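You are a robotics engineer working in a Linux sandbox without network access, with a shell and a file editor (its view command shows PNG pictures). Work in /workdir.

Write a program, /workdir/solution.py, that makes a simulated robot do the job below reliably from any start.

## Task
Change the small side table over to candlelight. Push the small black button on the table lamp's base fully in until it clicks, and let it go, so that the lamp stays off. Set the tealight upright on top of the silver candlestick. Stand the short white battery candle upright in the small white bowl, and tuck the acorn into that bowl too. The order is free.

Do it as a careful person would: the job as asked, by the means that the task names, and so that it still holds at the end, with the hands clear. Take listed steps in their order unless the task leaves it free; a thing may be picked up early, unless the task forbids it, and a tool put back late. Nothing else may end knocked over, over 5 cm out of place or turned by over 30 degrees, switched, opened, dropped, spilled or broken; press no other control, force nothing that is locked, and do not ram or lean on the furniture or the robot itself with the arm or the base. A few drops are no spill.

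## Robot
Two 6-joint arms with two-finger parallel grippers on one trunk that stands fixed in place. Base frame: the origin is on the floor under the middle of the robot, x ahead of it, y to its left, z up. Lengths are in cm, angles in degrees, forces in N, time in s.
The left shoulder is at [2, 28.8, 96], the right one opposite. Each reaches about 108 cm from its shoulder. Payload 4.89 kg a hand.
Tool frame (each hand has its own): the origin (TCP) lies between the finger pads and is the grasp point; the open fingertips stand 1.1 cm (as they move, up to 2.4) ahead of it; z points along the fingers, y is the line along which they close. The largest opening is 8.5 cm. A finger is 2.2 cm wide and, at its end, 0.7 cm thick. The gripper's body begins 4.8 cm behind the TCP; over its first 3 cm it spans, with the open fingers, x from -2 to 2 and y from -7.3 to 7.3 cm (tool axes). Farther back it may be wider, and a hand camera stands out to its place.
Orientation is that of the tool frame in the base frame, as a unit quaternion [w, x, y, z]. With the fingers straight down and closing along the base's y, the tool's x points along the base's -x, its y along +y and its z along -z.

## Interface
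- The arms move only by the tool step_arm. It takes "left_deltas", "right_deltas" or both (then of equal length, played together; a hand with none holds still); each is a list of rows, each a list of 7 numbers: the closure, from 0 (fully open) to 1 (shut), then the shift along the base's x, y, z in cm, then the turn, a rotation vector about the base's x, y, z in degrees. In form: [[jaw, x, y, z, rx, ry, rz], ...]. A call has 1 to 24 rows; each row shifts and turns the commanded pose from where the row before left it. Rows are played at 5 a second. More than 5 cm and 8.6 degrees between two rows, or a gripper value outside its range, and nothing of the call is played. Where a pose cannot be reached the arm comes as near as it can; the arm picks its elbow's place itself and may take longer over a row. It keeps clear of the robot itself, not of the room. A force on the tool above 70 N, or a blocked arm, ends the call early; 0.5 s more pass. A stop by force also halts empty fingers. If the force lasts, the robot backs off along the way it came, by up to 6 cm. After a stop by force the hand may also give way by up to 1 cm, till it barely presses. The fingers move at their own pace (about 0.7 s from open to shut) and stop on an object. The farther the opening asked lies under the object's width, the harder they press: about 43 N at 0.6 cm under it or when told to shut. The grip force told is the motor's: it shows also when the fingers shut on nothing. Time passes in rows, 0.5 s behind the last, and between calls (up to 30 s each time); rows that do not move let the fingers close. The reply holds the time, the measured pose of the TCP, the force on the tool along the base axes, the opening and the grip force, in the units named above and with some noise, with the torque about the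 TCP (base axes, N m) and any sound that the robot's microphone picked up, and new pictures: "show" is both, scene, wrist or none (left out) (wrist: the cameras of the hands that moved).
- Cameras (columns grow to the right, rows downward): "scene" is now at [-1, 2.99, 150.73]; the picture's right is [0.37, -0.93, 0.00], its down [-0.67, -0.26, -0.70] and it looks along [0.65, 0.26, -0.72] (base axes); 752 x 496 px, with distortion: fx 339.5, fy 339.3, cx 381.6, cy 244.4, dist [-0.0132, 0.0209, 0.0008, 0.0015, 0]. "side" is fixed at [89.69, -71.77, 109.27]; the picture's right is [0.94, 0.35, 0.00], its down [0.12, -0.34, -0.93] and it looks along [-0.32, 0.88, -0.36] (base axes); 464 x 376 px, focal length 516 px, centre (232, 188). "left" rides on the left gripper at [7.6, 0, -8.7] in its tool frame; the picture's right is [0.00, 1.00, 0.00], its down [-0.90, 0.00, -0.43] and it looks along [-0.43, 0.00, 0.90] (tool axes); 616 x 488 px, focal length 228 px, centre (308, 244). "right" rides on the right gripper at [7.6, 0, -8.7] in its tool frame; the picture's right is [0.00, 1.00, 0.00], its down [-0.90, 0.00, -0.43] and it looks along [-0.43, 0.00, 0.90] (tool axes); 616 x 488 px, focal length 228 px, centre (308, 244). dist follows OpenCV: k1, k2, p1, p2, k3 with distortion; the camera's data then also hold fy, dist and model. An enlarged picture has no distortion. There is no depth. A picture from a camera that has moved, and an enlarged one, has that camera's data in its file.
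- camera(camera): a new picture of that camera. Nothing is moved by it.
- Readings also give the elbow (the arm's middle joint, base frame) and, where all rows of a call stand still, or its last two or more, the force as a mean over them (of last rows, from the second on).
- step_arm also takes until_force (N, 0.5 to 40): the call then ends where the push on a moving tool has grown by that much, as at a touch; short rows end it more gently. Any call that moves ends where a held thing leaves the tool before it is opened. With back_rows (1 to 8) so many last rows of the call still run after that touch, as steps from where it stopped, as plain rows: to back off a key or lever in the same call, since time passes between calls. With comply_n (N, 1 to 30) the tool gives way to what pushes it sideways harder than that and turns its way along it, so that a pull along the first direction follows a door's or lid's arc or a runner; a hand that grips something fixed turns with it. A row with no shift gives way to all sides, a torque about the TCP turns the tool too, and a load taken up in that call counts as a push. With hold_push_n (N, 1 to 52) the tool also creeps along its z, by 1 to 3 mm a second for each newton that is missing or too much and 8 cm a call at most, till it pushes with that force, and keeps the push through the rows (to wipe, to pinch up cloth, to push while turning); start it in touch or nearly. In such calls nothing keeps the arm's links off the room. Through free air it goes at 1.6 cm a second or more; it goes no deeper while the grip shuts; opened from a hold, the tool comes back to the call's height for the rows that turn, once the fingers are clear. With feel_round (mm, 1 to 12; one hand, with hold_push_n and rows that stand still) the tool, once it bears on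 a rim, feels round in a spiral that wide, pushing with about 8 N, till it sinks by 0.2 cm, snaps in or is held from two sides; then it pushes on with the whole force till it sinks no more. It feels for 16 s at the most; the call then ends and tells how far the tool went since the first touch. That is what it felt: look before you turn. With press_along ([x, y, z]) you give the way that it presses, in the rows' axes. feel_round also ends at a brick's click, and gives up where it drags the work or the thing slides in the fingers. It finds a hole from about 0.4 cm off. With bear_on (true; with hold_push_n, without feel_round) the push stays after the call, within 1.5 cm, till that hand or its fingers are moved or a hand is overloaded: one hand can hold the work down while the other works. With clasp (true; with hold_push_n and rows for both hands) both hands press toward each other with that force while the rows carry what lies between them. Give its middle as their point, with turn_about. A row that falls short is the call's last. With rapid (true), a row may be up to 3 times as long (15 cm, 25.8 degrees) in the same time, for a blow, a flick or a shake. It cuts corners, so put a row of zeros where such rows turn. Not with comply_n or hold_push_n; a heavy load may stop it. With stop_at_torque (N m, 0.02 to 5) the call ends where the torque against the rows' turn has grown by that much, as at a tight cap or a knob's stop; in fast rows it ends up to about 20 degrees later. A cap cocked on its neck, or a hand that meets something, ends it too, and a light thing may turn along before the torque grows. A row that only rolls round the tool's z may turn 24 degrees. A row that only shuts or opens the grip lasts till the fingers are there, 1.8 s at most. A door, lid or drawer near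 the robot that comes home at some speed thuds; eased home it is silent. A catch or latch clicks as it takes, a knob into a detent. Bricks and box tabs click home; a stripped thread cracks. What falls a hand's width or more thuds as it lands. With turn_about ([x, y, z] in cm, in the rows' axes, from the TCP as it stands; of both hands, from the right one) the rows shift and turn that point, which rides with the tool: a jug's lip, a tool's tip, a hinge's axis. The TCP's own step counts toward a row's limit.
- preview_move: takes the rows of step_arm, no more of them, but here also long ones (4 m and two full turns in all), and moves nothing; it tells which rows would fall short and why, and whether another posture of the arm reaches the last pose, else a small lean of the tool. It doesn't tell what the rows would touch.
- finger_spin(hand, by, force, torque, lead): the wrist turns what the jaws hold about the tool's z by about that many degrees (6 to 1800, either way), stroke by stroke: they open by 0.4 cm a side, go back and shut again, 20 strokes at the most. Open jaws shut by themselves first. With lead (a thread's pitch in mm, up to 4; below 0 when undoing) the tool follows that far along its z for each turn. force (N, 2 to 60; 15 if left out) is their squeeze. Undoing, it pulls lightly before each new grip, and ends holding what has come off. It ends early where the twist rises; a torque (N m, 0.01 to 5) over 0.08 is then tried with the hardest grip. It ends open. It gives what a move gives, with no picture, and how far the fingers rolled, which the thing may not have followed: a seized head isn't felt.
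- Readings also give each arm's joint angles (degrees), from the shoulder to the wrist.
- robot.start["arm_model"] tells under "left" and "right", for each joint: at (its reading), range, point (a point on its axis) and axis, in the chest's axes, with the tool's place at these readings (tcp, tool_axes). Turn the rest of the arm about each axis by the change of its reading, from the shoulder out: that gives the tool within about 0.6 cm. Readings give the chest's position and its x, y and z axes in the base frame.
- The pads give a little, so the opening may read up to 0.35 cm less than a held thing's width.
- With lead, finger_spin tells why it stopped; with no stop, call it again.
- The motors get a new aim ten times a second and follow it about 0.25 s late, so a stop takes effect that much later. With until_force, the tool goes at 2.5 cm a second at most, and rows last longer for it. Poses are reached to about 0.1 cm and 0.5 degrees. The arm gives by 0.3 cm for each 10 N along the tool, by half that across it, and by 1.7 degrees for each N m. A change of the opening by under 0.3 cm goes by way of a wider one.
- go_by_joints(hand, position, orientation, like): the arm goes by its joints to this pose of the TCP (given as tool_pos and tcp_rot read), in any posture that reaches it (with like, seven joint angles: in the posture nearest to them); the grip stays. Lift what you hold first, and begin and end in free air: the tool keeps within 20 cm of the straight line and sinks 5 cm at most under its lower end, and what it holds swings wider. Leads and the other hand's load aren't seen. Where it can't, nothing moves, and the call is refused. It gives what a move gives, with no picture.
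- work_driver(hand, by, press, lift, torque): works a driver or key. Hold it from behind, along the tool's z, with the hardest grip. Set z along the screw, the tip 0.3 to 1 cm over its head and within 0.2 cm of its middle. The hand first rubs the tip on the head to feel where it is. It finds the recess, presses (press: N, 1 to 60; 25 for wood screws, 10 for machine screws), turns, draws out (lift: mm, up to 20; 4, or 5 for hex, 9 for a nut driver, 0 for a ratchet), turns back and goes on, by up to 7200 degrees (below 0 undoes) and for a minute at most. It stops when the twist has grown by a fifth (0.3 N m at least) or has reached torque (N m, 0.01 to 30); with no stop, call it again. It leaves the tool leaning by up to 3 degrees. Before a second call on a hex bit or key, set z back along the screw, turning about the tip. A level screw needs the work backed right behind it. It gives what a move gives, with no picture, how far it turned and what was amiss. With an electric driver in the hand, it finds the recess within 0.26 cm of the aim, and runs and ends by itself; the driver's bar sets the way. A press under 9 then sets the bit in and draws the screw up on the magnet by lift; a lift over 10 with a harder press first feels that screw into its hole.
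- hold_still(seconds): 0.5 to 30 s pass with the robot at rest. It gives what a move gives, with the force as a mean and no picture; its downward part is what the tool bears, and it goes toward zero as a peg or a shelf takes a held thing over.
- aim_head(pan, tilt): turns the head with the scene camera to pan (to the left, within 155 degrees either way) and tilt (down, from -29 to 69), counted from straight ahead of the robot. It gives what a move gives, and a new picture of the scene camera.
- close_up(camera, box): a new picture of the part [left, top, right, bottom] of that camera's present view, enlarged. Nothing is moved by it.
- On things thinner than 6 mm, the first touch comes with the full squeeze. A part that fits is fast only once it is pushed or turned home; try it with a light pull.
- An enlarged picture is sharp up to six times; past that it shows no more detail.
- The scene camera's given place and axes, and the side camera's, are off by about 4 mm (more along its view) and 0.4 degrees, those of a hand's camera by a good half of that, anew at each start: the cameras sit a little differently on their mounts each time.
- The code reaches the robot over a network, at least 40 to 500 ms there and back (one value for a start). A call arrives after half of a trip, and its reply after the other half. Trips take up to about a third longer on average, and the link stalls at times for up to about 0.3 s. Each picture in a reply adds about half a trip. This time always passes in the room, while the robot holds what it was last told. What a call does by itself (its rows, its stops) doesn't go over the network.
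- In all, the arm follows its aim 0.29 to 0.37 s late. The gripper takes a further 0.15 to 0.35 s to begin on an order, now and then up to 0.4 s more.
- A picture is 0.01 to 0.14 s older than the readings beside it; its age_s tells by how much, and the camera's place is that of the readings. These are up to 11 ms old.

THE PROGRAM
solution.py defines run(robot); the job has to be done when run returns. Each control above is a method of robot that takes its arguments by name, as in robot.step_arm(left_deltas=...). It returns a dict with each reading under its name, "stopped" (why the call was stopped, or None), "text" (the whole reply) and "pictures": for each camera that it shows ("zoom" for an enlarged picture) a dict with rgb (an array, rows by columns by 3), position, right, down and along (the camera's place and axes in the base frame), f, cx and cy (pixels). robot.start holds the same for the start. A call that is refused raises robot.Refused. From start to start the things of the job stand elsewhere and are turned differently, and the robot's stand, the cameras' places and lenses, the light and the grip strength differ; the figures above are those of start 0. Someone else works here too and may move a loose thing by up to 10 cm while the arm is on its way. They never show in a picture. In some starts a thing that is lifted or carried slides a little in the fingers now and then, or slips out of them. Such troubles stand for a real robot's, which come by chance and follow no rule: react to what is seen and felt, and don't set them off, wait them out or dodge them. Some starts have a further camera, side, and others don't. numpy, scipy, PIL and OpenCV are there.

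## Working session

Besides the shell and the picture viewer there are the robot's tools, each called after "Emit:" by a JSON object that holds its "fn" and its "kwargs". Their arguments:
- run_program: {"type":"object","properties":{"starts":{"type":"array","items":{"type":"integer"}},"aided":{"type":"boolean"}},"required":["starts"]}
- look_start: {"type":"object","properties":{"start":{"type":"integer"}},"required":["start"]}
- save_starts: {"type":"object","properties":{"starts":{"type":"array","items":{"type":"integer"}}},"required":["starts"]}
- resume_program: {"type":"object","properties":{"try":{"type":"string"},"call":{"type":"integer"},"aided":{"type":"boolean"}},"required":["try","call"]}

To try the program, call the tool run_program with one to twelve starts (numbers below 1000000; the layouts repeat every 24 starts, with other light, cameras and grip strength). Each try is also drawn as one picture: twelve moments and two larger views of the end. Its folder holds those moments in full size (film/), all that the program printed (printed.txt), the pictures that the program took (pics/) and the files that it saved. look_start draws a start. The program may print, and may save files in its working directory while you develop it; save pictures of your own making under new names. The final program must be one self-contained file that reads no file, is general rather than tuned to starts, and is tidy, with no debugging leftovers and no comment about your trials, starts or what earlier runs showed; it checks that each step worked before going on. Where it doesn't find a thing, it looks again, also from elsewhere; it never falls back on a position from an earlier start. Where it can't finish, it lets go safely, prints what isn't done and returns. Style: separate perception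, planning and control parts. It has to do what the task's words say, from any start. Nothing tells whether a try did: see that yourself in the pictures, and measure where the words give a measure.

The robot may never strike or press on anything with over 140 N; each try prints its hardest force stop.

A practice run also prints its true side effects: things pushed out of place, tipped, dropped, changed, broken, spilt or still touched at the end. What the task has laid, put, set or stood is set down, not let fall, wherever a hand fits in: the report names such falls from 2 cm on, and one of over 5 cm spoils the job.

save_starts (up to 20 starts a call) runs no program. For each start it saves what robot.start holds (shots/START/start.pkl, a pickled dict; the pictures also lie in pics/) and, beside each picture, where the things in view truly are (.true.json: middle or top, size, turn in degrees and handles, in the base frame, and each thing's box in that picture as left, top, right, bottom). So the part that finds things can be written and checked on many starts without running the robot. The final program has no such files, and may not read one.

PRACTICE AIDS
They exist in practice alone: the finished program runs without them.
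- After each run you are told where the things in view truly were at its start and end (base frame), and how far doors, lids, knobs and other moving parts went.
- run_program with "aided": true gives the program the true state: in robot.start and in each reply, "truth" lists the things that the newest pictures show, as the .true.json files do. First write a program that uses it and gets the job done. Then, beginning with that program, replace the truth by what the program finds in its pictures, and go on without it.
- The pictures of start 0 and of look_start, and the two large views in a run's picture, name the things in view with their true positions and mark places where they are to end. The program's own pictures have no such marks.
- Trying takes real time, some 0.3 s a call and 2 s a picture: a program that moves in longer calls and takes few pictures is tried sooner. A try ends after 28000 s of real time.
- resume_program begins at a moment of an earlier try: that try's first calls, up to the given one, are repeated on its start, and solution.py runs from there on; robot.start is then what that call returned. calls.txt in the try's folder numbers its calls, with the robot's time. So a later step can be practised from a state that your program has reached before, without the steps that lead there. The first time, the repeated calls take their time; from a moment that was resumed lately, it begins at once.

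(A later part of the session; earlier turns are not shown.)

View /workdir/pics/a.png

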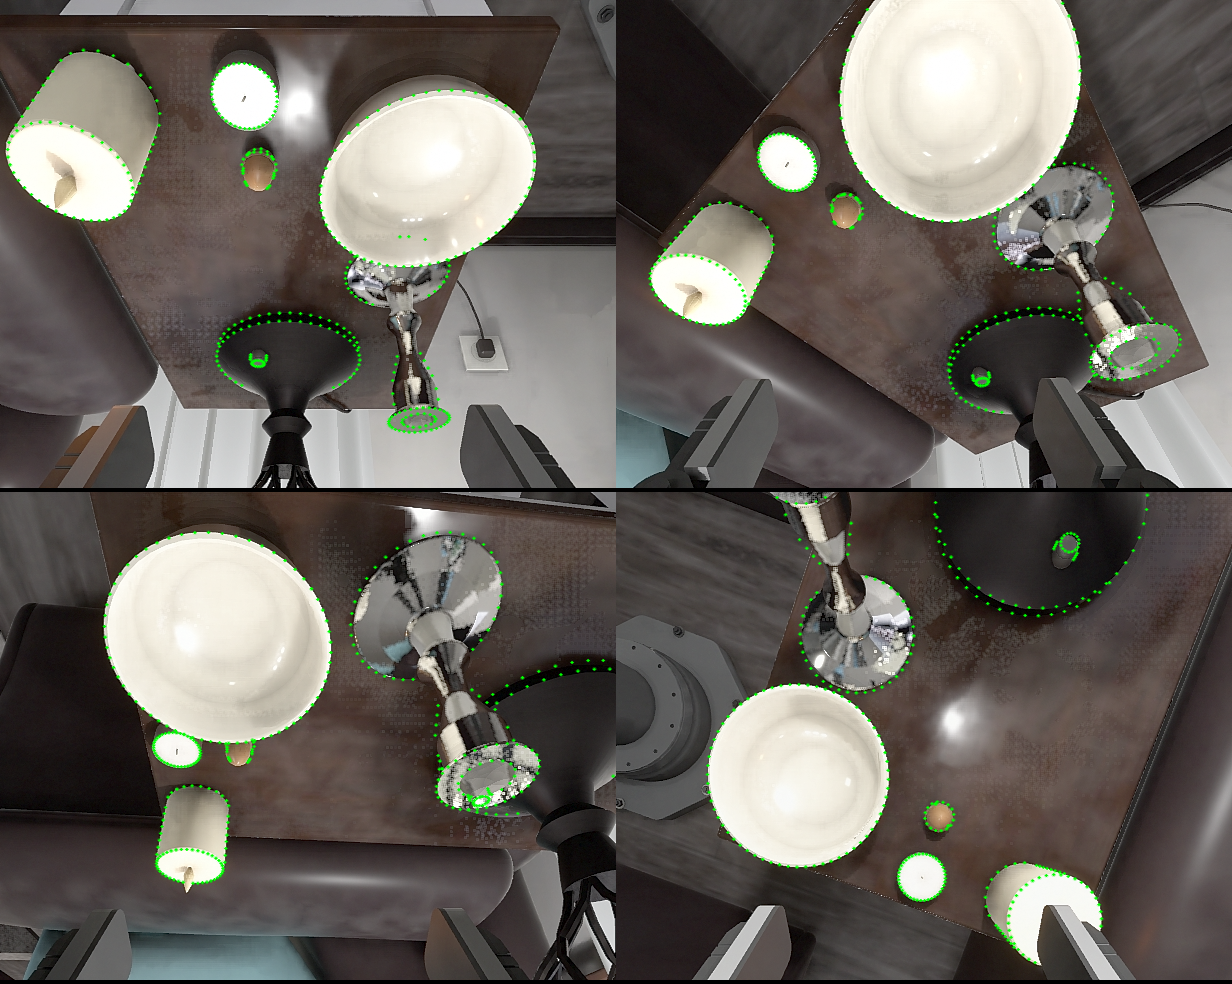

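```bash
cd /workdir; ls; ls dev runs; cat dev/p0_head.py dev/p1_see.py
```

```text
dev
dump.py
pics
runs
shots
solution.py
start0
dev:
base.py
exp1.py
exp1_full.py
io_.py
lib.py
logm.py
mont.py
off.py
ov.py
p0_head.py
p1_see.py
p2_plan.py
p3_ctrl.py
prof.py
t1.py

runs:
003_start0
004_start0
005_start1
006_start0
006_start1
007_start2
007_start6
008_start2
009_start10
009_start13
009_start17
009_start21
009_start23
009_start24
009_start3
009_start5
009_start8
009_start9
"""Change the side table over to candlelight.

Lengths are in cm, angles in degrees and forces in N, all in the base frame.
A hand pose is (x, y, z, yaw, lean): the fingers point down, are turned by yaw
about the vertical and lean about the line along which they close; a positive
lean tips the wrist toward the side that carries the camera.
"""
from dataclasses import dataclass, field
from functools import lru_cache
from itertools import product

import cv2
import numpy as np
from scipy import ndimage, sparse
from scipy.optimize import least_squares
from scipy.sparse.csgraph import dijkstra
from scipy.spatial import ConvexHull
from scipy.spatial.transform import Rotation

UP = np.array([0.0, 0.0, 1.0])

# Outlines of the things: radius and height above the foot.
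OUTLINES = {
    "bowl": [(0, 0), (3.0, 0), (5.0, 1.5), (5.8, 2.7), (6.2, 5.1), (5.8, 5.1),
             (5.4, 2.8), (4.6, 1.7), (2.9, 0.5), (0, 0.4)],
    "candle": [(0, 0), (3.0, 0), (3.0, 7.4), (0.5, 7.4), (0.5, 8.6), (0, 9.9)],
    "tealight": [(0, 0), (1.9, 0), (1.9, 1.7), (0, 1.7)],
    "acorn": [(0, 0), (0.8, 0), (1.2, 0.9), (1.0, 1.9), (0.7, 2.6), (0, 3.1)],
    "candlestick": [(0, 0), (4.5, 0), (4.5, 0.5), (1.3, 1.7), (1.4, 5.3), (0.8, 8.0),
                    (1.6, 11.2), (1.6, 13.5), (2.1, 13.7), (2.1, 14.0), (0, 14.0)],
    "lamp": [(0, 0), (8.0, 0), (8.0, 1.0), (5.4, 2.9), (2.4, 5.3), (2.4, 12.5), (7.0, 19.5),
             (8.3, 23.0), (7.0, 27.5), (5.2, 31.0), (5.2, 38.0), (20.9, 38.0), (20.9, 62.0),
             (0, 67.0)],
    "button": [(0, 0), (0.8, 0), (0.8, 0.95), (0.62, 1.2), (0, 1.2)],
}


class Trouble(Exception):
    """A step did not go as planned."""


# ---------------------------------------------------------------------------
# Geometry
# ---------------------------------------------------------------------------

def unit(v):
    v = np.asarray(v, float)
    return v / np.maximum(np.linalg.norm(v, axis=-1, keepdims=True), 1e-9)


def heading(degrees):
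    a = np.radians(degrees)
    return np.stack([np.cos(a), np.sin(a), np.zeros_like(a)], -1)


def azimuth(v):
    return float(np.degrees(np.arctan2(v[1], v[0])))


def tool_axes(pose):
    """Rotation matrix (or matrices) of the tool at hand pose(s)."""
    pose = np.asarray(pose, float)
    angles = np.stack([pose[..., 3], 180.0 - pose[..., 4]], -1)
    return Rotation.from_euler("ZY", angles, degrees=True).as_matrix()


def shifted(pose, shift):
    return np.asarray(pose, float) + np.r_[shift, 0.0, 0.0]


def subdivide(way, cm, degrees):
    """Poses along the waypoints, at most so far apart, the first one included."""
    poses = [np.asarray(way[0], float)]
    for goal in way[1:]:
        start = poses[-1]
        step = goal - start
        n = int(np.ceil(max(np.linalg.norm(step[:3]) / cm, np.linalg.norm(step[3:]) / degrees)))
        poses.extend(start + step * (i + 1) / n for i in range(n))
    return np.array(poses)


@lru_cache(maxsize=None)
def distance_table(name, cell=0.05, border=8.0):
    """Signed distance to a thing's outline over (height, radius)."""
    outline = np.array(OUTLINES[name], float)
    width, height = np.ceil((outline.max(0) + [border, 2 * border]) / cell).astype(int)
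    solid = np.zeros((height, width), np.uint8)
    cv2.fillPoly(solid, [np.round((outline + [0, border]) / cell).astype(np.int32)], 1)
    outside = cv2.distanceTransform(1 - solid, cv2.DIST_L2, 5)
    inside = cv2.distanceTransform(solid, cv2.DIST_L2, 5)
    return (outside - inside) * cell, cell, border


@dataclass
class Thing:
    """A round thing: the middle of its foot and the direction of its axis."""
    name: str
    foot: np.ndarray
    axis: np.ndarray = field(default_factory=UP.copy)

    @property
    def height(self):
        return max(z for _, z in OUTLINES[self.name])

    @property
    def tilt(self):
        return float(np.degrees(np.arccos(np.clip(self.axis[2], -1, 1))))

    def at(self, height):
        return self.foot + height * self.axis

    def distance(self, points):
        table, cell, border = distance_table(self.name)
        offset = points - self.foot
        along = offset @ self.axis
        out = np.sqrt(np.maximum((offset ** 2).sum(-1) - along ** 2, 0))
        row, column = (along + border) / cell, out / cell
        i = np.clip(row, 0, table.shape[0] - 1).astype(int)
        j = np.clip(column, 0, table.shape[1] - 1).astype(int)
        return table[i, j] + np.maximum(np.hypot(row - i, column - j) - 1.5, 0) * cell

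    def shell(self):
        """Points on the thing's surface."""
        across = unit(np.cross(self.axis, [1, 0, 0] if abs(self.axis[0]) < 0.9 else [0, 1, 0]))
        turn = np.radians(np.arange(0, 360, 30))[:, None]
        ring = np.cos(turn) * across + np.sin(turn) * np.cross(self.axis, across)
        return np.vstack([self.at(z) + r * ring for r, z in OUTLINES[self.name]])


@dataclass
class World:
    """What is known of the table: its height and the things on it."""
    level: float
    things: dict
    button: np.ndarray = None
    borders: np.ndarray = None

    def mark_table(self):
        """Takes the ground between the things' feet as the part known to be table."""
        ring = heading(np.arange(0.0, 360.0, 30.0))
        feet = [thing.foot + OUTLINES[name][1][0] * ring for name, thing in self.things.items()]
        self.borders = ConvexHull(np.vstack(feet)[:, :2]).equations

    def inland(self, points):
        """How far points lie inside the known table."""
        return -(points[..., :2] @ self.borders[:, :2].T + self.borders[:, 2]).max(-1)


# ---------------------------------------------------------------------------
# Perception
# ---------------------------------------------------------------------------

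@dataclass(frozen=True)
class Look:
    """How a thing shows in pictures.

    rims: (radius, height, faces up, contrast, samples) of its circular edges.
    flanks: (radius, height, radius, height, contrast, samples) of its sides.
    A contrast of 1 is brighter inside than outside; 0 may be either.
    """
    channel: str
    rims: tuple
    flanks: tuple
    step: float
    sure: float


LOOKS = {
    "bowl": Look("light", ((6.1, 5.05, True, 1, 64),), (), 0.7, 0.55),
    "candle": Look("light", ((2.88, 7.4, True, 1, 40), (2.97, 0.5, False, 0, 24)),
                   ((2.98, 1.0, 2.98, 7.0, 0, 8),), 0.5, 0.5),
    "tealight": Look("light", ((1.83, 1.6, True, 1, 40),), (), 0.35, 0.7),
    "acorn": Look("amber", ((0.85, 0.1, False, 1, 12), (1.15, 0.9, True, 1, 16)),
                  ((0.85, 0.1, 1.15, 0.9, 1, 2), (1.02, 1.1, 0.98, 1.9, 1, 3),
                   (0.98, 1.9, 0.7, 2.6, 1, 3), (0.7, 2.6, 0.1, 3.05, 1, 2)), 0.35, 0.45),
    "candlestick": Look("light", ((2.1, 14.0, True, 0, 32), (1.17, 14.0, True, 0, 16),
                                  (4.5, 0.25, True, 0, 40)),
                        ((1.57, 11.3, 1.57, 13.0, 0, 2), (0.8, 8.3, 1.57, 11.1, 0, 4)), 0.45, 0.35),
    "lamp": Look("red", ((8.0, 0.0, False, 0, 48), (8.0, 1.0, True, 0, 48)),
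                 ((1.8, 10.0, 2.1, 13.0, 0, 4), (2.3, 5.3, 1.7, 7.3, 0, 3)), 0.7, 0.3),
    "button": Look("light", ((0.62, 1.2, True, 1, 16),), ((0.8, 0.1, 0.8, 0.9, 1, 4),), 0.2, 0.4),
}


def light_of(rgb, channel):
    """A picture's brightness, redness or amber tint on a logarithmic scale."""
    red, green, blue = np.moveaxis(np.asarray(rgb, np.float32), -1, 0)
    if channel == "amber":
        red, green, blue = np.log(red + 15), np.log(green + 15), np.log(blue + 15)
        return 2.0 * (green - blue) + 0.5 * (red - green)
    return np.log((red if channel == "red" else (red + green + blue) / 3) + 15)


class View:
    """A picture with its camera, and the spheres of the hand that hide part of it."""

    def __init__(self, picture, hand=None):
        self.rgb = np.asarray(picture["rgb"])
        self.given_position = np.array(picture["position"], float)
        self.given_axes = np.array([picture[k] for k in ("right", "down", "along")], float)
        self.position, self.axes = self.given_position, self.given_axes
        self.focal = np.array([picture["f"], picture.get("fy", picture["f"])], float)
        self.centre = np.array([picture["cx"], picture["cy"]], float) - 0.5
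        self.dist = picture.get("dist")
        self.size = np.array(self.rgb.shape[1::-1])
        self.cache = {}
        self.reach = None if hand is None else self.hand_depths(hand)

    def corrected(self, mount):
        """Allows for a camera that sits off its given place (shift and turn in its own axes)."""
        self.position = self.given_position + mount[:3] @ self.given_axes
        self.axes = Rotation.from_rotvec(mount[3:], degrees=True).as_matrix().T @ self.given_axes
        return self

    def hand_depths(self, spheres):
        """For every fourth pixel, how far the view reaches before it meets the hand."""
        pixels = np.stack(np.meshgrid(*(np.arange(1.5, n + 2, 4) for n in self.size)), -1)
        flat = (pixels - self.centre) / self.focal
        rays = unit(np.dstack([flat, np.ones(flat.shape[:2])]) @ self.axes)
        offsets = spheres[:, :3] - self.position
        along = rays @ offsets.T
        miss = (offsets ** 2).sum(1) - along ** 2
        return np.where((miss < (spheres[:, 3] + 0.2) ** 2) & (along > 0), along, np.inf).min(2)

    def project(self, points):
        """Pixels of points, and how many pixels a centimetre spans there."""
        local = (points - self.position) @ self.axes.T
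        depth = np.maximum(local[..., 2], 0.5)
        flat = local[..., :2] / depth[..., None]
        if self.dist is not None:
            k1, k2, p1, p2, k3 = self.dist
            x, y, r = flat[..., 0], flat[..., 1], (flat ** 2).sum(-1)
            gain = 1 + r * (k1 + r * (k2 + r * k3))
            flat = np.stack([x * gain + 2 * p1 * x * y + p2 * (r + 2 * x * x),
                             y * gain + p1 * (r + 2 * y * y) + 2 * p2 * x * y], -1)
        return flat * self.focal + self.centre, self.focal[0] / depth

    def shows(self, points):
        """Which points lie in the picture and are not behind the hand."""
        pixels, _ = self.project(points)
        shown = ((pixels > 2) & (pixels < self.size - 3)).all(-1)
        if self.reach is not None:
            cell = (np.clip(pixels, 0, self.size - 1) / 4).astype(int)
            distance = np.linalg.norm(points - self.position, axis=-1)
            shown &= distance < self.reach[cell[..., 1], cell[..., 0]]
        return shown

    def layer(self, channel, blur):
        """The blurred channel and its slopes, in steps of one blur width."""
        blur = 2 ** (np.round(2 * np.log2(max(blur, 1.0))) / 2)
        if (channel, blur) not in self.cache:
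            image = cv2.GaussianBlur(light_of(self.rgb, channel), (0, 0), blur)
            down, right = np.gradient(image * np.float32(blur))
            self.cache[channel, blur] = np.dstack([right, down, image])
        return self.cache[channel, blur]

    def sample(self, channel, blur, pixels):
        """Slope to the right, slope downward and value at pixels."""
        places = np.clip(pixels, -9, 9999).astype(np.float32).reshape(len(pixels), -1, 2)
        values = cv2.remap(self.layer(channel, blur), places, None, cv2.INTER_LINEAR,
                           borderMode=cv2.BORDER_REPLICATE)
        return values.reshape(*pixels.shape[:-1], 3)


def edges_of(name, feet, axis, view):
    """Where a thing's edges would show, for each of several feet.

    Gives the points, the normals (pointing outward) of the planes through camera and edge,
    which points face the camera, and the contrast expected at each.
    """
    to_eye = view.position - feet
    above = (to_eye @ axis)[:, None]
    flat = to_eye - above * axis
    away = np.maximum(np.linalg.norm(flat, axis=1, keepdims=True), 1e-3)
    front = (flat / away)[:, None]
    side = np.cross(axis, front)
    parts = []

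    def add(r, z, angle, slope, facing, contrast):
        radial = np.cos(angle)[..., None] * front + np.sin(angle)[..., None] * side
        points = feet[:, None] + np.reshape(z, (-1, 1)) * axis + np.reshape(r, (-1, 1)) * radial
        along = np.cross(axis, radial) if slope is None else axis + slope * radial
        normal = unit(np.cross(points - view.position, along))
        normal *= np.sign((normal * radial).sum(-1, keepdims=True))
        parts.append((points, normal, facing, np.full(facing.shape, contrast)))

    for r, z, up, contrast, count in LOOKS[name].rims:
        angle = np.linspace(0, 2 * np.pi, count, endpoint=False)[None]
        add(r, z, angle, None, ((above > z) == up) | (away * np.cos(angle) > r), contrast)
    for r0, z0, r1, z1, contrast, count in LOOKS[name].flanks:
        share = (np.arange(count) + 0.5) / count
        r, z, slope = r0 + share * (r1 - r0), z0 + share * (z1 - z0), (r1 - r0) / (z1 - z0)
        cosine = (r + slope * (above - z)) / away
        for sign in (-1, 1):
            add(r, z, sign * np.arccos(np.clip(cosine, -1, 1)), slope, abs(cosine) < 1, contrast)
    return [np.concatenate(column, 1) for column in zip(*parts)]


def hidden(points, eye, things):
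    """Which points one of the things hides from the eye."""
    steps = np.arange(0.5, 24.0, 0.3)[:, None]
    rays = points[:, None] + steps * unit(eye - points)[:, None]
    short = steps[:, 0] < np.linalg.norm(eye - points, axis=1, keepdims=True)
    blocked = np.zeros(len(points), bool)
    for thing in things:
        blocked |= ((thing.distance(rays) < -0.12) & short).any(1)
    return blocked


def agreement(name, view, points, normals, contrast, width):
    """From -1 to 1: how well the picture shows an edge of that direction at each point."""
    pixels, scale = view.project(points)
    across = unit(normals @ view.axes[:2].T)
    slope = view.sample(LOOKS[name].channel, width * np.median(scale), pixels)[..., :2]
    square = (slope ** 2).sum(-1)
    falling = -(slope * across).sum(-1)
    soft = square + 0.025 ** 2
    return np.where(contrast == 0, (2 * falling ** 2 - square) / soft, falling * abs(falling) / soft)


def rough_scores(name, feet, axis, view):
    """How well the thing's outline suits the picture at each of many feet."""
    scores = np.zeros(len(feet))
    middle = feet + axis * max(z for _, z in OUTLINES[name][:-1]) / 2
    inside = np.flatnonzero(view.shows(feet) | view.shows(middle))
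    for first in range(0, len(inside), 4000):
        part = inside[first:first + 4000]
        points, normals, facing, contrast = edges_of(name, feet[part], axis, view)
        fit = agreement(name, view, points, normals, contrast, 0.5 * LOOKS[name].step)
        scores[part] = (fit * (facing & view.shows(points))).sum(1) / facing.sum(1)
    return scores


def visible_edges(thing, view, others):
    """The thing's edge points that nothing hides, and their share of all that face the camera."""
    points, normals, facing, contrast = (
        column[0] for column in edges_of(thing.name, thing.foot[None], thing.axis, view))
    keep = facing & view.shows(points)
    keep[keep] = ~hidden(points[keep], view.position, [thing, *others])
    return points[keep], normals[keep], contrast[keep], keep.sum() / facing.sum()


def match_edges(thing, view, others, span):
    """Finds the picture's edge within span of each edge point.

    Gives the points, the normals of the planes in which the edges were seen, and weights.
    """
    points, normals, contrast, _ = visible_edges(thing, view, others)
    if len(points) < 4:
        return np.zeros((0, 3)), np.zeros((0, 3)), np.zeros(0)
    offsets = np.linspace(-span, span, 25)
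    pixels, scale = view.project(points[:, None] + offsets[:, None] * normals[:, None])
    slope = view.sample(LOOKS[thing.name].channel, 0.2 * span * np.median(scale), pixels)[..., :2]
    falling = -(slope * unit(normals @ view.axes[:2].T)[:, None]).sum(-1)
    falling = np.where(contrast[:, None] == 0, abs(falling), np.maximum(falling, 0))
    strength = falling ** 3 / ((slope ** 2).sum(-1) + 1e-6)
    peak = (strength[:, 1:-1] >= strength[:, :-2]) & (strength[:, 1:-1] >= strength[:, 2:])
    merit = peak * strength[:, 1:-1] * (1 - 0.6 * (offsets[1:-1] / span) ** 2)
    best = merit.argmax(1) + 1
    low, top, high = (strength[np.arange(len(points)), best + k] for k in (-1, 0, 1))
    between = np.clip(0.5 * (high - low) / np.maximum(2 * top - low - high, 1e-9), -0.5, 0.5)
    found = points + (offsets[best] + between * span / 12)[:, None] * normals
    rays = unit(found - view.position)
    planes = unit(normals - (normals * rays).sum(1, keepdims=True) * rays)
    return points, planes, peak.any(1) * top ** 2 / (top ** 2 + 0.03 ** 2)


def quality(thing, views, others=()):
    """Mean agreement of the thing's visible edges with the pictures; less if few are visible."""
    fits, seen = [np.zeros(1)], 0.0
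    for view in views:
        points, normals, contrast, share = visible_edges(thing, view, others)
        if len(points):
            width = min(0.1, 0.3 * LOOKS[thing.name].step)
            fits.append(agreement(thing.name, view, points, normals, contrast, width))
            seen += share
    return float(np.concatenate(fits).mean() * min(1.0, seen / 0.5))


ON_TABLE = np.eye(6)[:2]
IN_SPACE = np.eye(6)[:3]
LYING = np.eye(6)[[0, 1, 5]]
ANY_POSE = np.eye(6)


def refine(thing, views, others=(), freedom=ON_TABLE, span=0.6):
    """Moves a thing until its edges meet those in the pictures.

    Each row of freedom is an allowed motion: a shift and a turn about the thing's middle.
    """
    for width in span * np.array([1, 1, 0.6, 0.4, 0.3, 0.25]):
        width = max(width, 0.12)
        middle = thing.at(thing.height / 2)
        rates, errors, weights = [], [], []
        for view in views:
            points, planes, weight = match_edges(thing, view, others, width)
            rates.append(np.hstack([planes, np.cross(points - middle, planes)]) @ freedom.T)
            errors.append((planes * (view.position - points)).sum(1))
            weights.append(weight)
        rates, errors, weights = np.vstack(rates), np.hstack(errors), np.hstack(weights)
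        step = np.zeros(len(freedom))
        for _ in range(5):
            trust = weights / (1 + ((errors - rates @ step) / (0.3 * width)) ** 2)
            normal = (rates.T * trust) @ rates + 0.02 * np.eye(len(freedom))
            step = np.linalg.solve(normal, (rates.T * trust) @ errors)
        motion = step @ freedom
        axis = Rotation.from_rotvec(motion[3:]).apply(thing.axis)
        thing = Thing(thing.name, middle + motion[:3] - axis * thing.height / 2, axis)
    return thing


def table_grid(centre, radius, step):
    """Points at the centre's height that lie within radius of it."""
    line = np.arange(-radius, radius + step, step)
    offsets = np.array([(x, y, 0) for x in line for y in line if np.hypot(x, y) <= radius])
    return centre + offsets


def search(name, views, poses, others=(), freedom=ON_TABLE, tries=4):
    """The best fit of a thing, and its quality, starting from poses: pairs of feet and an axis."""
    starts = []
    for feet, axis in poses:
        for other in others:
            feet = feet[other.distance(feet + axis * Thing(name, feet).height / 2) > 0]
        scores = sum(rough_scores(name, feet, axis, view) for view in views)
        for _ in range(min(tries, len(feet))):
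            best = np.argmax(scores)
            starts.append((scores[best], Thing(name, feet[best], axis)))
            scores[np.linalg.norm(feet - feet[best], axis=1) < 3.5 * LOOKS[name].step] = -np.inf
    starts.sort(key=lambda start: -start[0])
    fits = [refine(thing, views, others, freedom, 1.3 * LOOKS[name].step)
            for _, thing in starts[:tries]]
    return max(((fit, quality(fit, views, others)) for fit in fits),
               key=lambda pair: pair[1], default=(None, 0.0))


def calibrate(views, things):
    """How the hand camera truly sits, and the table's height, from views of upright things."""
    sightings = []
    for view, (index, thing) in product(views, enumerate(things)):
        others = [other for other in things if other is not thing]
        seen = refine(thing, [view], others, span=0.8)
        if quality(seen, [view], others) > LOOKS[thing.name].sure:
            points, planes, weight = match_edges(seen, view, others, 0.15)
            sightings.append((view, index, points - seen.foot, planes @ view.axes.T, weight))
    if len(sightings) < 6:
        raise Trouble("too few things seen to calibrate the hand camera")

    def errors(values):
        mount, level, places = values[:6], values[6], values[7:].reshape(-1, 2)
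        parts = [mount * 0.1]
        for view, index, points, planes, weight in sightings:
            view.corrected(mount)
            points = points + np.r_[places[index], level] - view.position
            parts.append(weight * ((planes @ view.axes) * points).sum(1))
        return np.concatenate(parts)

    first = np.r_[np.zeros(6), things[0].foot[2], np.ravel([thing.foot[:2] for thing in things])]
    values = least_squares(errors, first, loss="soft_l1", f_scale=0.1).x
    values = least_squares(errors, values, loss="cauchy", f_scale=0.05).x
    for view in views:
        view.corrected(values[:6])
    return values[:6], float(values[6])
```

```bash
cd /workdir; cat dev/p2_plan.py dev/p3_ctrl.py
```

```text
# ---------------------------------------------------------------------------
# Planning
# ---------------------------------------------------------------------------

def tip_ahead(opening):
    """How far the fingertips stand ahead of the TCP."""
    return np.sqrt(5.75 ** 2 - (opening / 2 - 0.57) ** 2) - 3.32


@lru_cache(maxsize=None)
def hand_spheres(opening):
    """Spheres (x, y, z, radius) in the tool frame that cover the hand; the pads come first."""
    tip, face = tip_ahead(opening), opening / 2
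    inner = np.array([face + 0.75, tip - 4.45])
    outer = inner + [1.8, -0.65]
    crank = np.array([6.2, -8.7]) + (1 - opening / 8.5) * np.array([-0.7, 2.35])

    def bar(a, b, count, xs, radius):
        return [(x, side * y, z, radius) for y, z in np.linspace(a, b, count)
                for x in xs for side in (-1, 1)]

    pads = bar((face + 0.37, tip - 0.3), (face + 0.37, tip - 3.4), 6, (-0.8, 0, 0.8), 0.4)
    links = (bar((face + 0.9, tip - 3.4), outer, 4, (-0.7, 0.7), 0.75)
             + bar(inner, (1.3, -7.7), 5, (-1.35, 0, 1.35), 0.65)
             + bar(outer, crank, 4, (-0.6, 0.6), 0.75))
    body = [(0, -2, -8.4, 2.3), (0, 2, -8.4, 2.3), (0, 0, -10.5, 4.0), (0, 0, -13.5, 4.2),
            (5.8, 0, -11.2, 1.2), (8.1, 0, -9.8, 2.2)]
    return np.array(pads + links + body), len(pads)


class ArmModel:
    """The joints of one arm, for reach and for the room that its links need."""

    def __init__(self, start, hand):
        model = start["arm_model"][hand]
        chest, axes = np.array(start["chest position"]), np.array(start["chest axes"])
        used = [i for i, axis in enumerate(model["axis"]) if np.any(axis)]
        self.used = used
        self.zero = np.array(model["at"])[used]
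        self.limits = np.array(model["range"])[used]
        self.points = chest + np.array(model["point"])[used] @ axes
        self.axes = unit(np.array(model["axis"])[used] @ axes)
        self.tcp = chest + np.array(model["tcp"]) @ axes
        self.tool = (np.array(model["tool_axes"]) @ axes).T

    def forward(self, joints):
        """Joint points, joint axes, TCP and tool axes for rows of joint angles."""
        turn = np.tile(np.eye(3), (len(joints), 1, 1))
        shift = np.zeros((len(joints), 3))
        points, axes = [], []
        for point, axis, angle in zip(self.points, self.axes, np.radians(joints - self.zero).T):
            points.append(turn @ point + shift)
            axes.append(turn @ axis)
            turn = turn @ Rotation.from_rotvec(angle[:, None] * axis).as_matrix()
            shift = points[-1] - turn @ point
        return np.stack(points, 1), np.stack(axes, 1), turn @ self.tcp + shift, turn @ self.tool

    def solve(self, poses, joints, start):
        """Joint angles at poses, each followed from the pose start; and which are in reach."""
        joints = np.tile(np.asarray(joints, float)[self.used], (len(poses), 1))
        for share in np.r_[np.linspace(0.125, 1, 8), 1, 1, 1]:
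            aim = start + share * (poses - start)
            points, axes, tcp, tool = self.forward(joints)
            twist = Rotation.from_matrix(tool_axes(aim) @ tool.transpose(0, 2, 1)).as_rotvec()
            error = np.hstack([aim[:, :3] - tcp, 30 * twist])
            rates = np.concatenate([np.cross(axes, tcp[:, None] - points), 30 * axes], 2)
            normal = rates @ rates.transpose(0, 2, 1) + 0.5 * np.eye(6)
            step = np.linalg.solve(normal, rates @ error[..., None])[..., 0]
            joints = joints + np.clip(np.degrees(step), -45, 45)
        inside = (joints > self.limits[:, 0] + 6) & (joints < self.limits[:, 1] - 6)
        bent = (joints[:, 2] > 18) & (np.abs(np.sin(np.radians(joints[:, 4]))) > 0.3)
        return joints, (np.linalg.norm(error, axis=1) < 0.3) & inside.all(1) & bent

    def spheres(self, joints):
        """Centres and radii of spheres that cover forearm and wrist."""
        points, _, _, tool = self.forward(joints)
        elbow, first, second, flange = (points[:, i] for i in (2, 3, 4, 5))
        third = flange - 10.0 * tool[:, :, 2]
        links = [(elbow, first, 0.0, 9, 4.8), (second, first, 2.0, 5, 4.6),
                 (third, second, 2.0, 4, 4.6), (flange, third, 2.5, 5, 4.4)]
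        centres, radii = [], []
        for a, b, cap, count, radius in links:
            centres.extend(np.linspace(a, b + cap * unit(b - a), count))
            radii += [radius] * count
        return np.stack(centres, 1), np.array(radii)


class Planner:
    """Chooses hand poses and ways between them that keep clear of the things."""

    LAMP_MARGIN = 1.0

    def __init__(self, model, world, arm):
        self.model, self.world, self.arm = model, world, arm

    def gaps(self, points, radii, skip=()):
        """Least distance from spheres to the things, for each pose."""
        gap = np.full(len(points), 20.0)
        for name, thing in self.world.things.items():
            if name not in skip:
                gap = np.minimum(gap, (thing.distance(points) - radii).min(1))
        return gap

    def hand_room(self, poses, opening, target=None, load=None):
        """Room round the hand and its load; the pads may touch the target and near the table."""
        poses = np.atleast_2d(poses)
        spheres, pads = hand_spheres(round(float(opening), 1))
        turn = tool_axes(poses).transpose(0, 2, 1)
        points = poses[:, None, :3] + spheres[:, :3] @ turn
        radii = spheres[:, 3]
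        room = np.minimum(self.gaps(points, radii, (target,)),
                          (points[:, pads:, 2] - radii[pads:]).min(1) - self.world.level)
        if load is not None:
            points = poses[:, None, :3] + load.shell() @ turn
            room = np.minimum(room, self.gaps(points, 0.0, (target,)))
        return room

    def arm_room(self, poses):
        """Room round forearm and wrist; negative where the pose is out of reach."""
        poses = np.atleast_2d(poses)
        joints, reached = self.model.solve(poses, self.arm.joints, self.arm.pose)
        points, radii = self.model.spheres(joints)
        room = np.minimum(self.gaps(points, radii) - self.LAMP_MARGIN,
                          (points[..., 2] - radii).min(1) - self.world.level - 4.0)
        return np.where(reached, room, -10.0)

    def room(self, poses, opening, target=None, load=None):
        return np.minimum(self.hand_room(poses, opening, target, load), self.arm_room(poses))

    def route(self, goal, opening, load=None, margin=1.5):
        """Waypoints from the present pose to goal: the lowest, most direct way with room."""
        start, goal = self.arm.pose, np.asarray(goal, float)
        lamp = self.world.things["lamp"].foot
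        top = max(start[2], goal[2])

        def corner(pose, height, back):
            away = unit(np.r_[pose[:2] - lamp[:2], 0.0])
            return shifted(np.r_[pose[:2], max(height, pose[2]), pose[3:]], back * away)

        ways = [(0.0, [start, goal])]
        heights = np.r_[min(start[2], goal[2]), top + np.array([0, 2, 4, 6, 9, 12, 16])]
        for height, first, second in product(heights, (0, 6, 12, 20), (0, 6, 12, 20)):
            way = [start, corner(start, height, first), corner(goal, height, second), goal]
            ways.append((0.1 + 2 * (height - heights[0]) + first + second, way))
        ends = self.room([start, goal], opening, load=load)
        best = (-np.inf, None)
        for _, way in sorted(ways, key=lambda entry: entry[0]):
            poses = subdivide(way, 1.0, 5.0)
            from_ends = np.linalg.norm(poses[:, None, :3] - np.array([start, goal])[:, :3], axis=2)
            needed = np.minimum(margin, (ends - 0.1 + 0.15 * from_ends).min(1))
            spare = (self.hand_room(poses, opening, load=load) - needed).min()
            if spare > best[0]:
                spare = min(spare, (self.arm_room(poses[::2]) - needed[::2]).min())
            if spare >= 0:
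                return way[1:]
            if spare > best[0]:
                best = (spare, way)
        if best[0] < 0.5 - min(margin, ends.min()):
            raise Trouble("no free way for the hand")
        return best[1][1:]

    def ground_track(self, start, goal, radius):
        """Points 1 cm apart from start to goal, over bare table and away from its edges."""
        low = np.minimum(start, goal) - 16
        xs, ys = (np.arange(a, b, 0.75) for a, b in zip(low, np.maximum(start, goal) + 16))
        grid = np.stack(np.meshgrid(xs, ys, indexing="ij"), -1)
        height = np.zeros(grid.shape[:2])
        for thing in self.world.things.values():
            for z in np.arange(0.5, 15.0, 1.0):
                points = np.dstack([grid, np.full(height.shape, self.world.level + z)])
                height = np.maximum(height, (z + 0.5) * (thing.distance(points) < radius + 0.9))
        edge = np.clip(7.0 - self.world.inland(grid), 0, None) / 4.0
        cost = (1.0 + (height + 0.3) * (1.0 + edge ** 2)).ravel()
        index = np.arange(cost.size).reshape(height.shape)
        graph = sparse.csr_matrix((cost.size, cost.size))
        for i, j in ((1, 0), (0, 1), (1, 1), (1, -1), (2, 1), (2, -1), (1, 2), (1, -2)):
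            a = index[2:-2, 2:-2].ravel()
            b = a + i * len(ys) + j
            graph += sparse.csr_matrix((np.hypot(i, j) * (cost[a] + cost[b]), (a, b)), graph.shape)
        first, last = (index[tuple(np.round((p - low) / 0.75).astype(int))] for p in (start, goal))
        _, before = dijkstra(graph, directed=False, indices=last, return_predecessors=True)
        nodes = [first]
        while nodes[-1] != last:
            nodes.append(before[nodes[-1]])
        track = np.vstack([start, grid.reshape(-1, 2)[nodes[1:-1]], goal])
        track[1:-1] = ndimage.gaussian_filter1d(track, 0.8, axis=0, mode="nearest")[1:-1]
        run = np.r_[0, np.cumsum(np.linalg.norm(np.diff(track, axis=0), axis=1))]
        marks = np.linspace(0, run[-1], int(run[-1]) + 3)
        return np.column_stack([np.interp(marks, run, track[:, k]) for k in (0, 1)])

    def carry(self, goal, opening, load, margin=0.6):
        """Waypoints that take the load to above goal, as low over the table as there is room."""
        start = self.arm.pose
        middle = load.at(load.height / 2)
        ends = [(pose[:3] + tool_axes(pose) @ middle)[:2] for pose in (start, goal)]
        track = self.ground_track(*ends, max(r for r, _ in OUTLINES[load.name]))
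        share = np.linspace(0, 1, len(track))
        lifts = np.arange(0.8, 23.0, 0.75)
        options = []
        for begin, end in ((0, 1), (0, 0.3), (0.2, 0.6), (0.5, 0.8), (0.75, 1)):
            turned = np.clip((share - begin) / (end - begin), 0, 1)[:, None]
            poses = start + turned * (goal - start)
            turn = tool_axes(poses)
            poses[:, :2] = track - (turn @ middle)[:, :2]
            poses[:, 2] = self.world.level - (load.shell() @ turn[:, 2].T).min(0)
            tries = poses[:, None] + lifts[:, None] * np.eye(5)[2]
            tight = self.hand_room(tries.reshape(-1, 5), opening, "lamp", load) < margin
            lift = np.where(tight.reshape(len(poses), -1), lifts + 0.75, lifts[0]).max(1)
            lift = ndimage.grey_closing(ndimage.maximum_filter1d(lift, 3), 5)
            poses[:, 2] += lift
            poses[-1, 2] = max(poses[-1, 2], goal[2])
            poses[0, 2] = max(poses[0, 2], start[2])
            options.append((lift.mean() + 0.1 * (1 - end + begin), poses))
        for _, poses in sorted(options, key=lambda option: option[0]):
            if self.room(poses, opening, load=load).min() > 0.3:
                return list(poses)
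        print('carry fallback'); return self.route(goal, opening, load)

    def choose(self, poses, cost, opening, target=None, rises=(0, 2, 4, 7), enough=1.5, least=0.1):
        """The pose with the best mix of low cost and room, also on the way down to it."""
        poses = np.asarray(poses, float)
        room = np.min([self.hand_room(poses + [0, 0, rise, 0, 0], opening, target)
                       for rise in rises], 0)
        keep = np.flatnonzero(room > least)
        if len(keep):
            for rise in (rises[0], rises[-1]):
                room[keep] = np.minimum(room[keep], self.arm_room(poses[keep] + [0, 0, rise, 0, 0]))
        if room.max() <= least:
            raise Trouble("no room for the hand")
        merit = np.where(room > least, np.minimum(room, enough) / enough - cost, -np.inf)
        best = int(np.argmax(merit))
        return poses[best], room[best]


# ---------------------------------------------------------------------------
# Control
# ---------------------------------------------------------------------------

class Arm:
    """Moves one hand through poses and reports what it feels."""

    FULL_OPENING = 8.5

    def __init__(self, robot, hand):
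        self.robot, self.hand = robot, hand
        self.reply = robot.start
        self.closure = float(np.clip(1 - self.opening / self.FULL_OPENING, 0, 1))
        self.yaw = 0.0

    @property
    def position(self):
        return np.array(self.reply[self.hand + "_tool_pos"], float)

    @property
    def axes(self):
        w, x, y, z = self.reply[self.hand + "_tcp_rot"]
        return Rotation.from_quat([x, y, z, w]).as_matrix()

    @property
    def pose(self):
        axes = self.axes
        yaw = self.yaw + (azimuth(axes[:, 1]) - 90 - self.yaw + 180) % 360 - 180
        lean = np.degrees(np.arctan2(axes[:, 2] @ heading(yaw), -axes[2, 2]))
        return np.r_[self.position, yaw, lean]

    @property
    def joints(self):
        return self.reply[self.hand + "_joint angles"]

    @property
    def opening(self):
        return float(self.reply[self.hand + "_opening"])

    @property
    def force(self):
        return np.array(self.reply[self.hand + "_ft_force"], float)

    def play(self, rows, **options):
        """Plays up to 24 rows of shift and turn; tells why they were stopped, or None."""
        rows = [[self.closure, *map(float, row)] for row in rows]
        self.reply = self.robot.step_arm(**{self.hand + "_deltas": rows}, show="none", **options)
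        self.yaw = self.pose[3] if not self.reply["stopped"] else self.yaw
        return self.reply["stopped"]

    def follow(self, way, cm=3.0, degrees=7.0, **options):
        """Goes through the waypoints; tells why it was stopped, or None."""
        poses = subdivide([self.pose, *way], cm, degrees)[1:]
        for first in range(0, len(poses), 24):
            part = poses[first:first + 24]
            places = np.vstack([self.position, part[:, :3]])
            turns = Rotation.from_matrix(np.concatenate([self.axes[None], tool_axes(part)]))
            steps = (turns[1:] * turns[:-1].inv()).as_rotvec(degrees=True)
            self.yaw = part[:, 3].mean()
            stopped = self.play(np.hstack([np.diff(places, axis=0), steps]), **options)
            if stopped:
                return stopped
        return None

    def go(self, way, **options):
        stopped = self.follow(way, **options)
        if stopped:
            raise Trouble(f"the arm was stopped: {stopped}")
        if np.linalg.norm(self.position - way[-1][:3]) > 1.5:
            raise Trouble("the arm fell short of its goal")

    def settle(self, pose):
        """Takes out what is left between the hand and pose."""
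        for _ in range(2):
            error = self.pose - pose
            if np.linalg.norm(error[:3]) > 0.08 or np.abs(error[3:]).max() > 0.5:
                self.go([pose])

    def set_opening(self, opening):
        self.closure = float(np.clip(1 - opening / self.FULL_OPENING, 0, 1))
        self.play(np.zeros((4, 6)))
```

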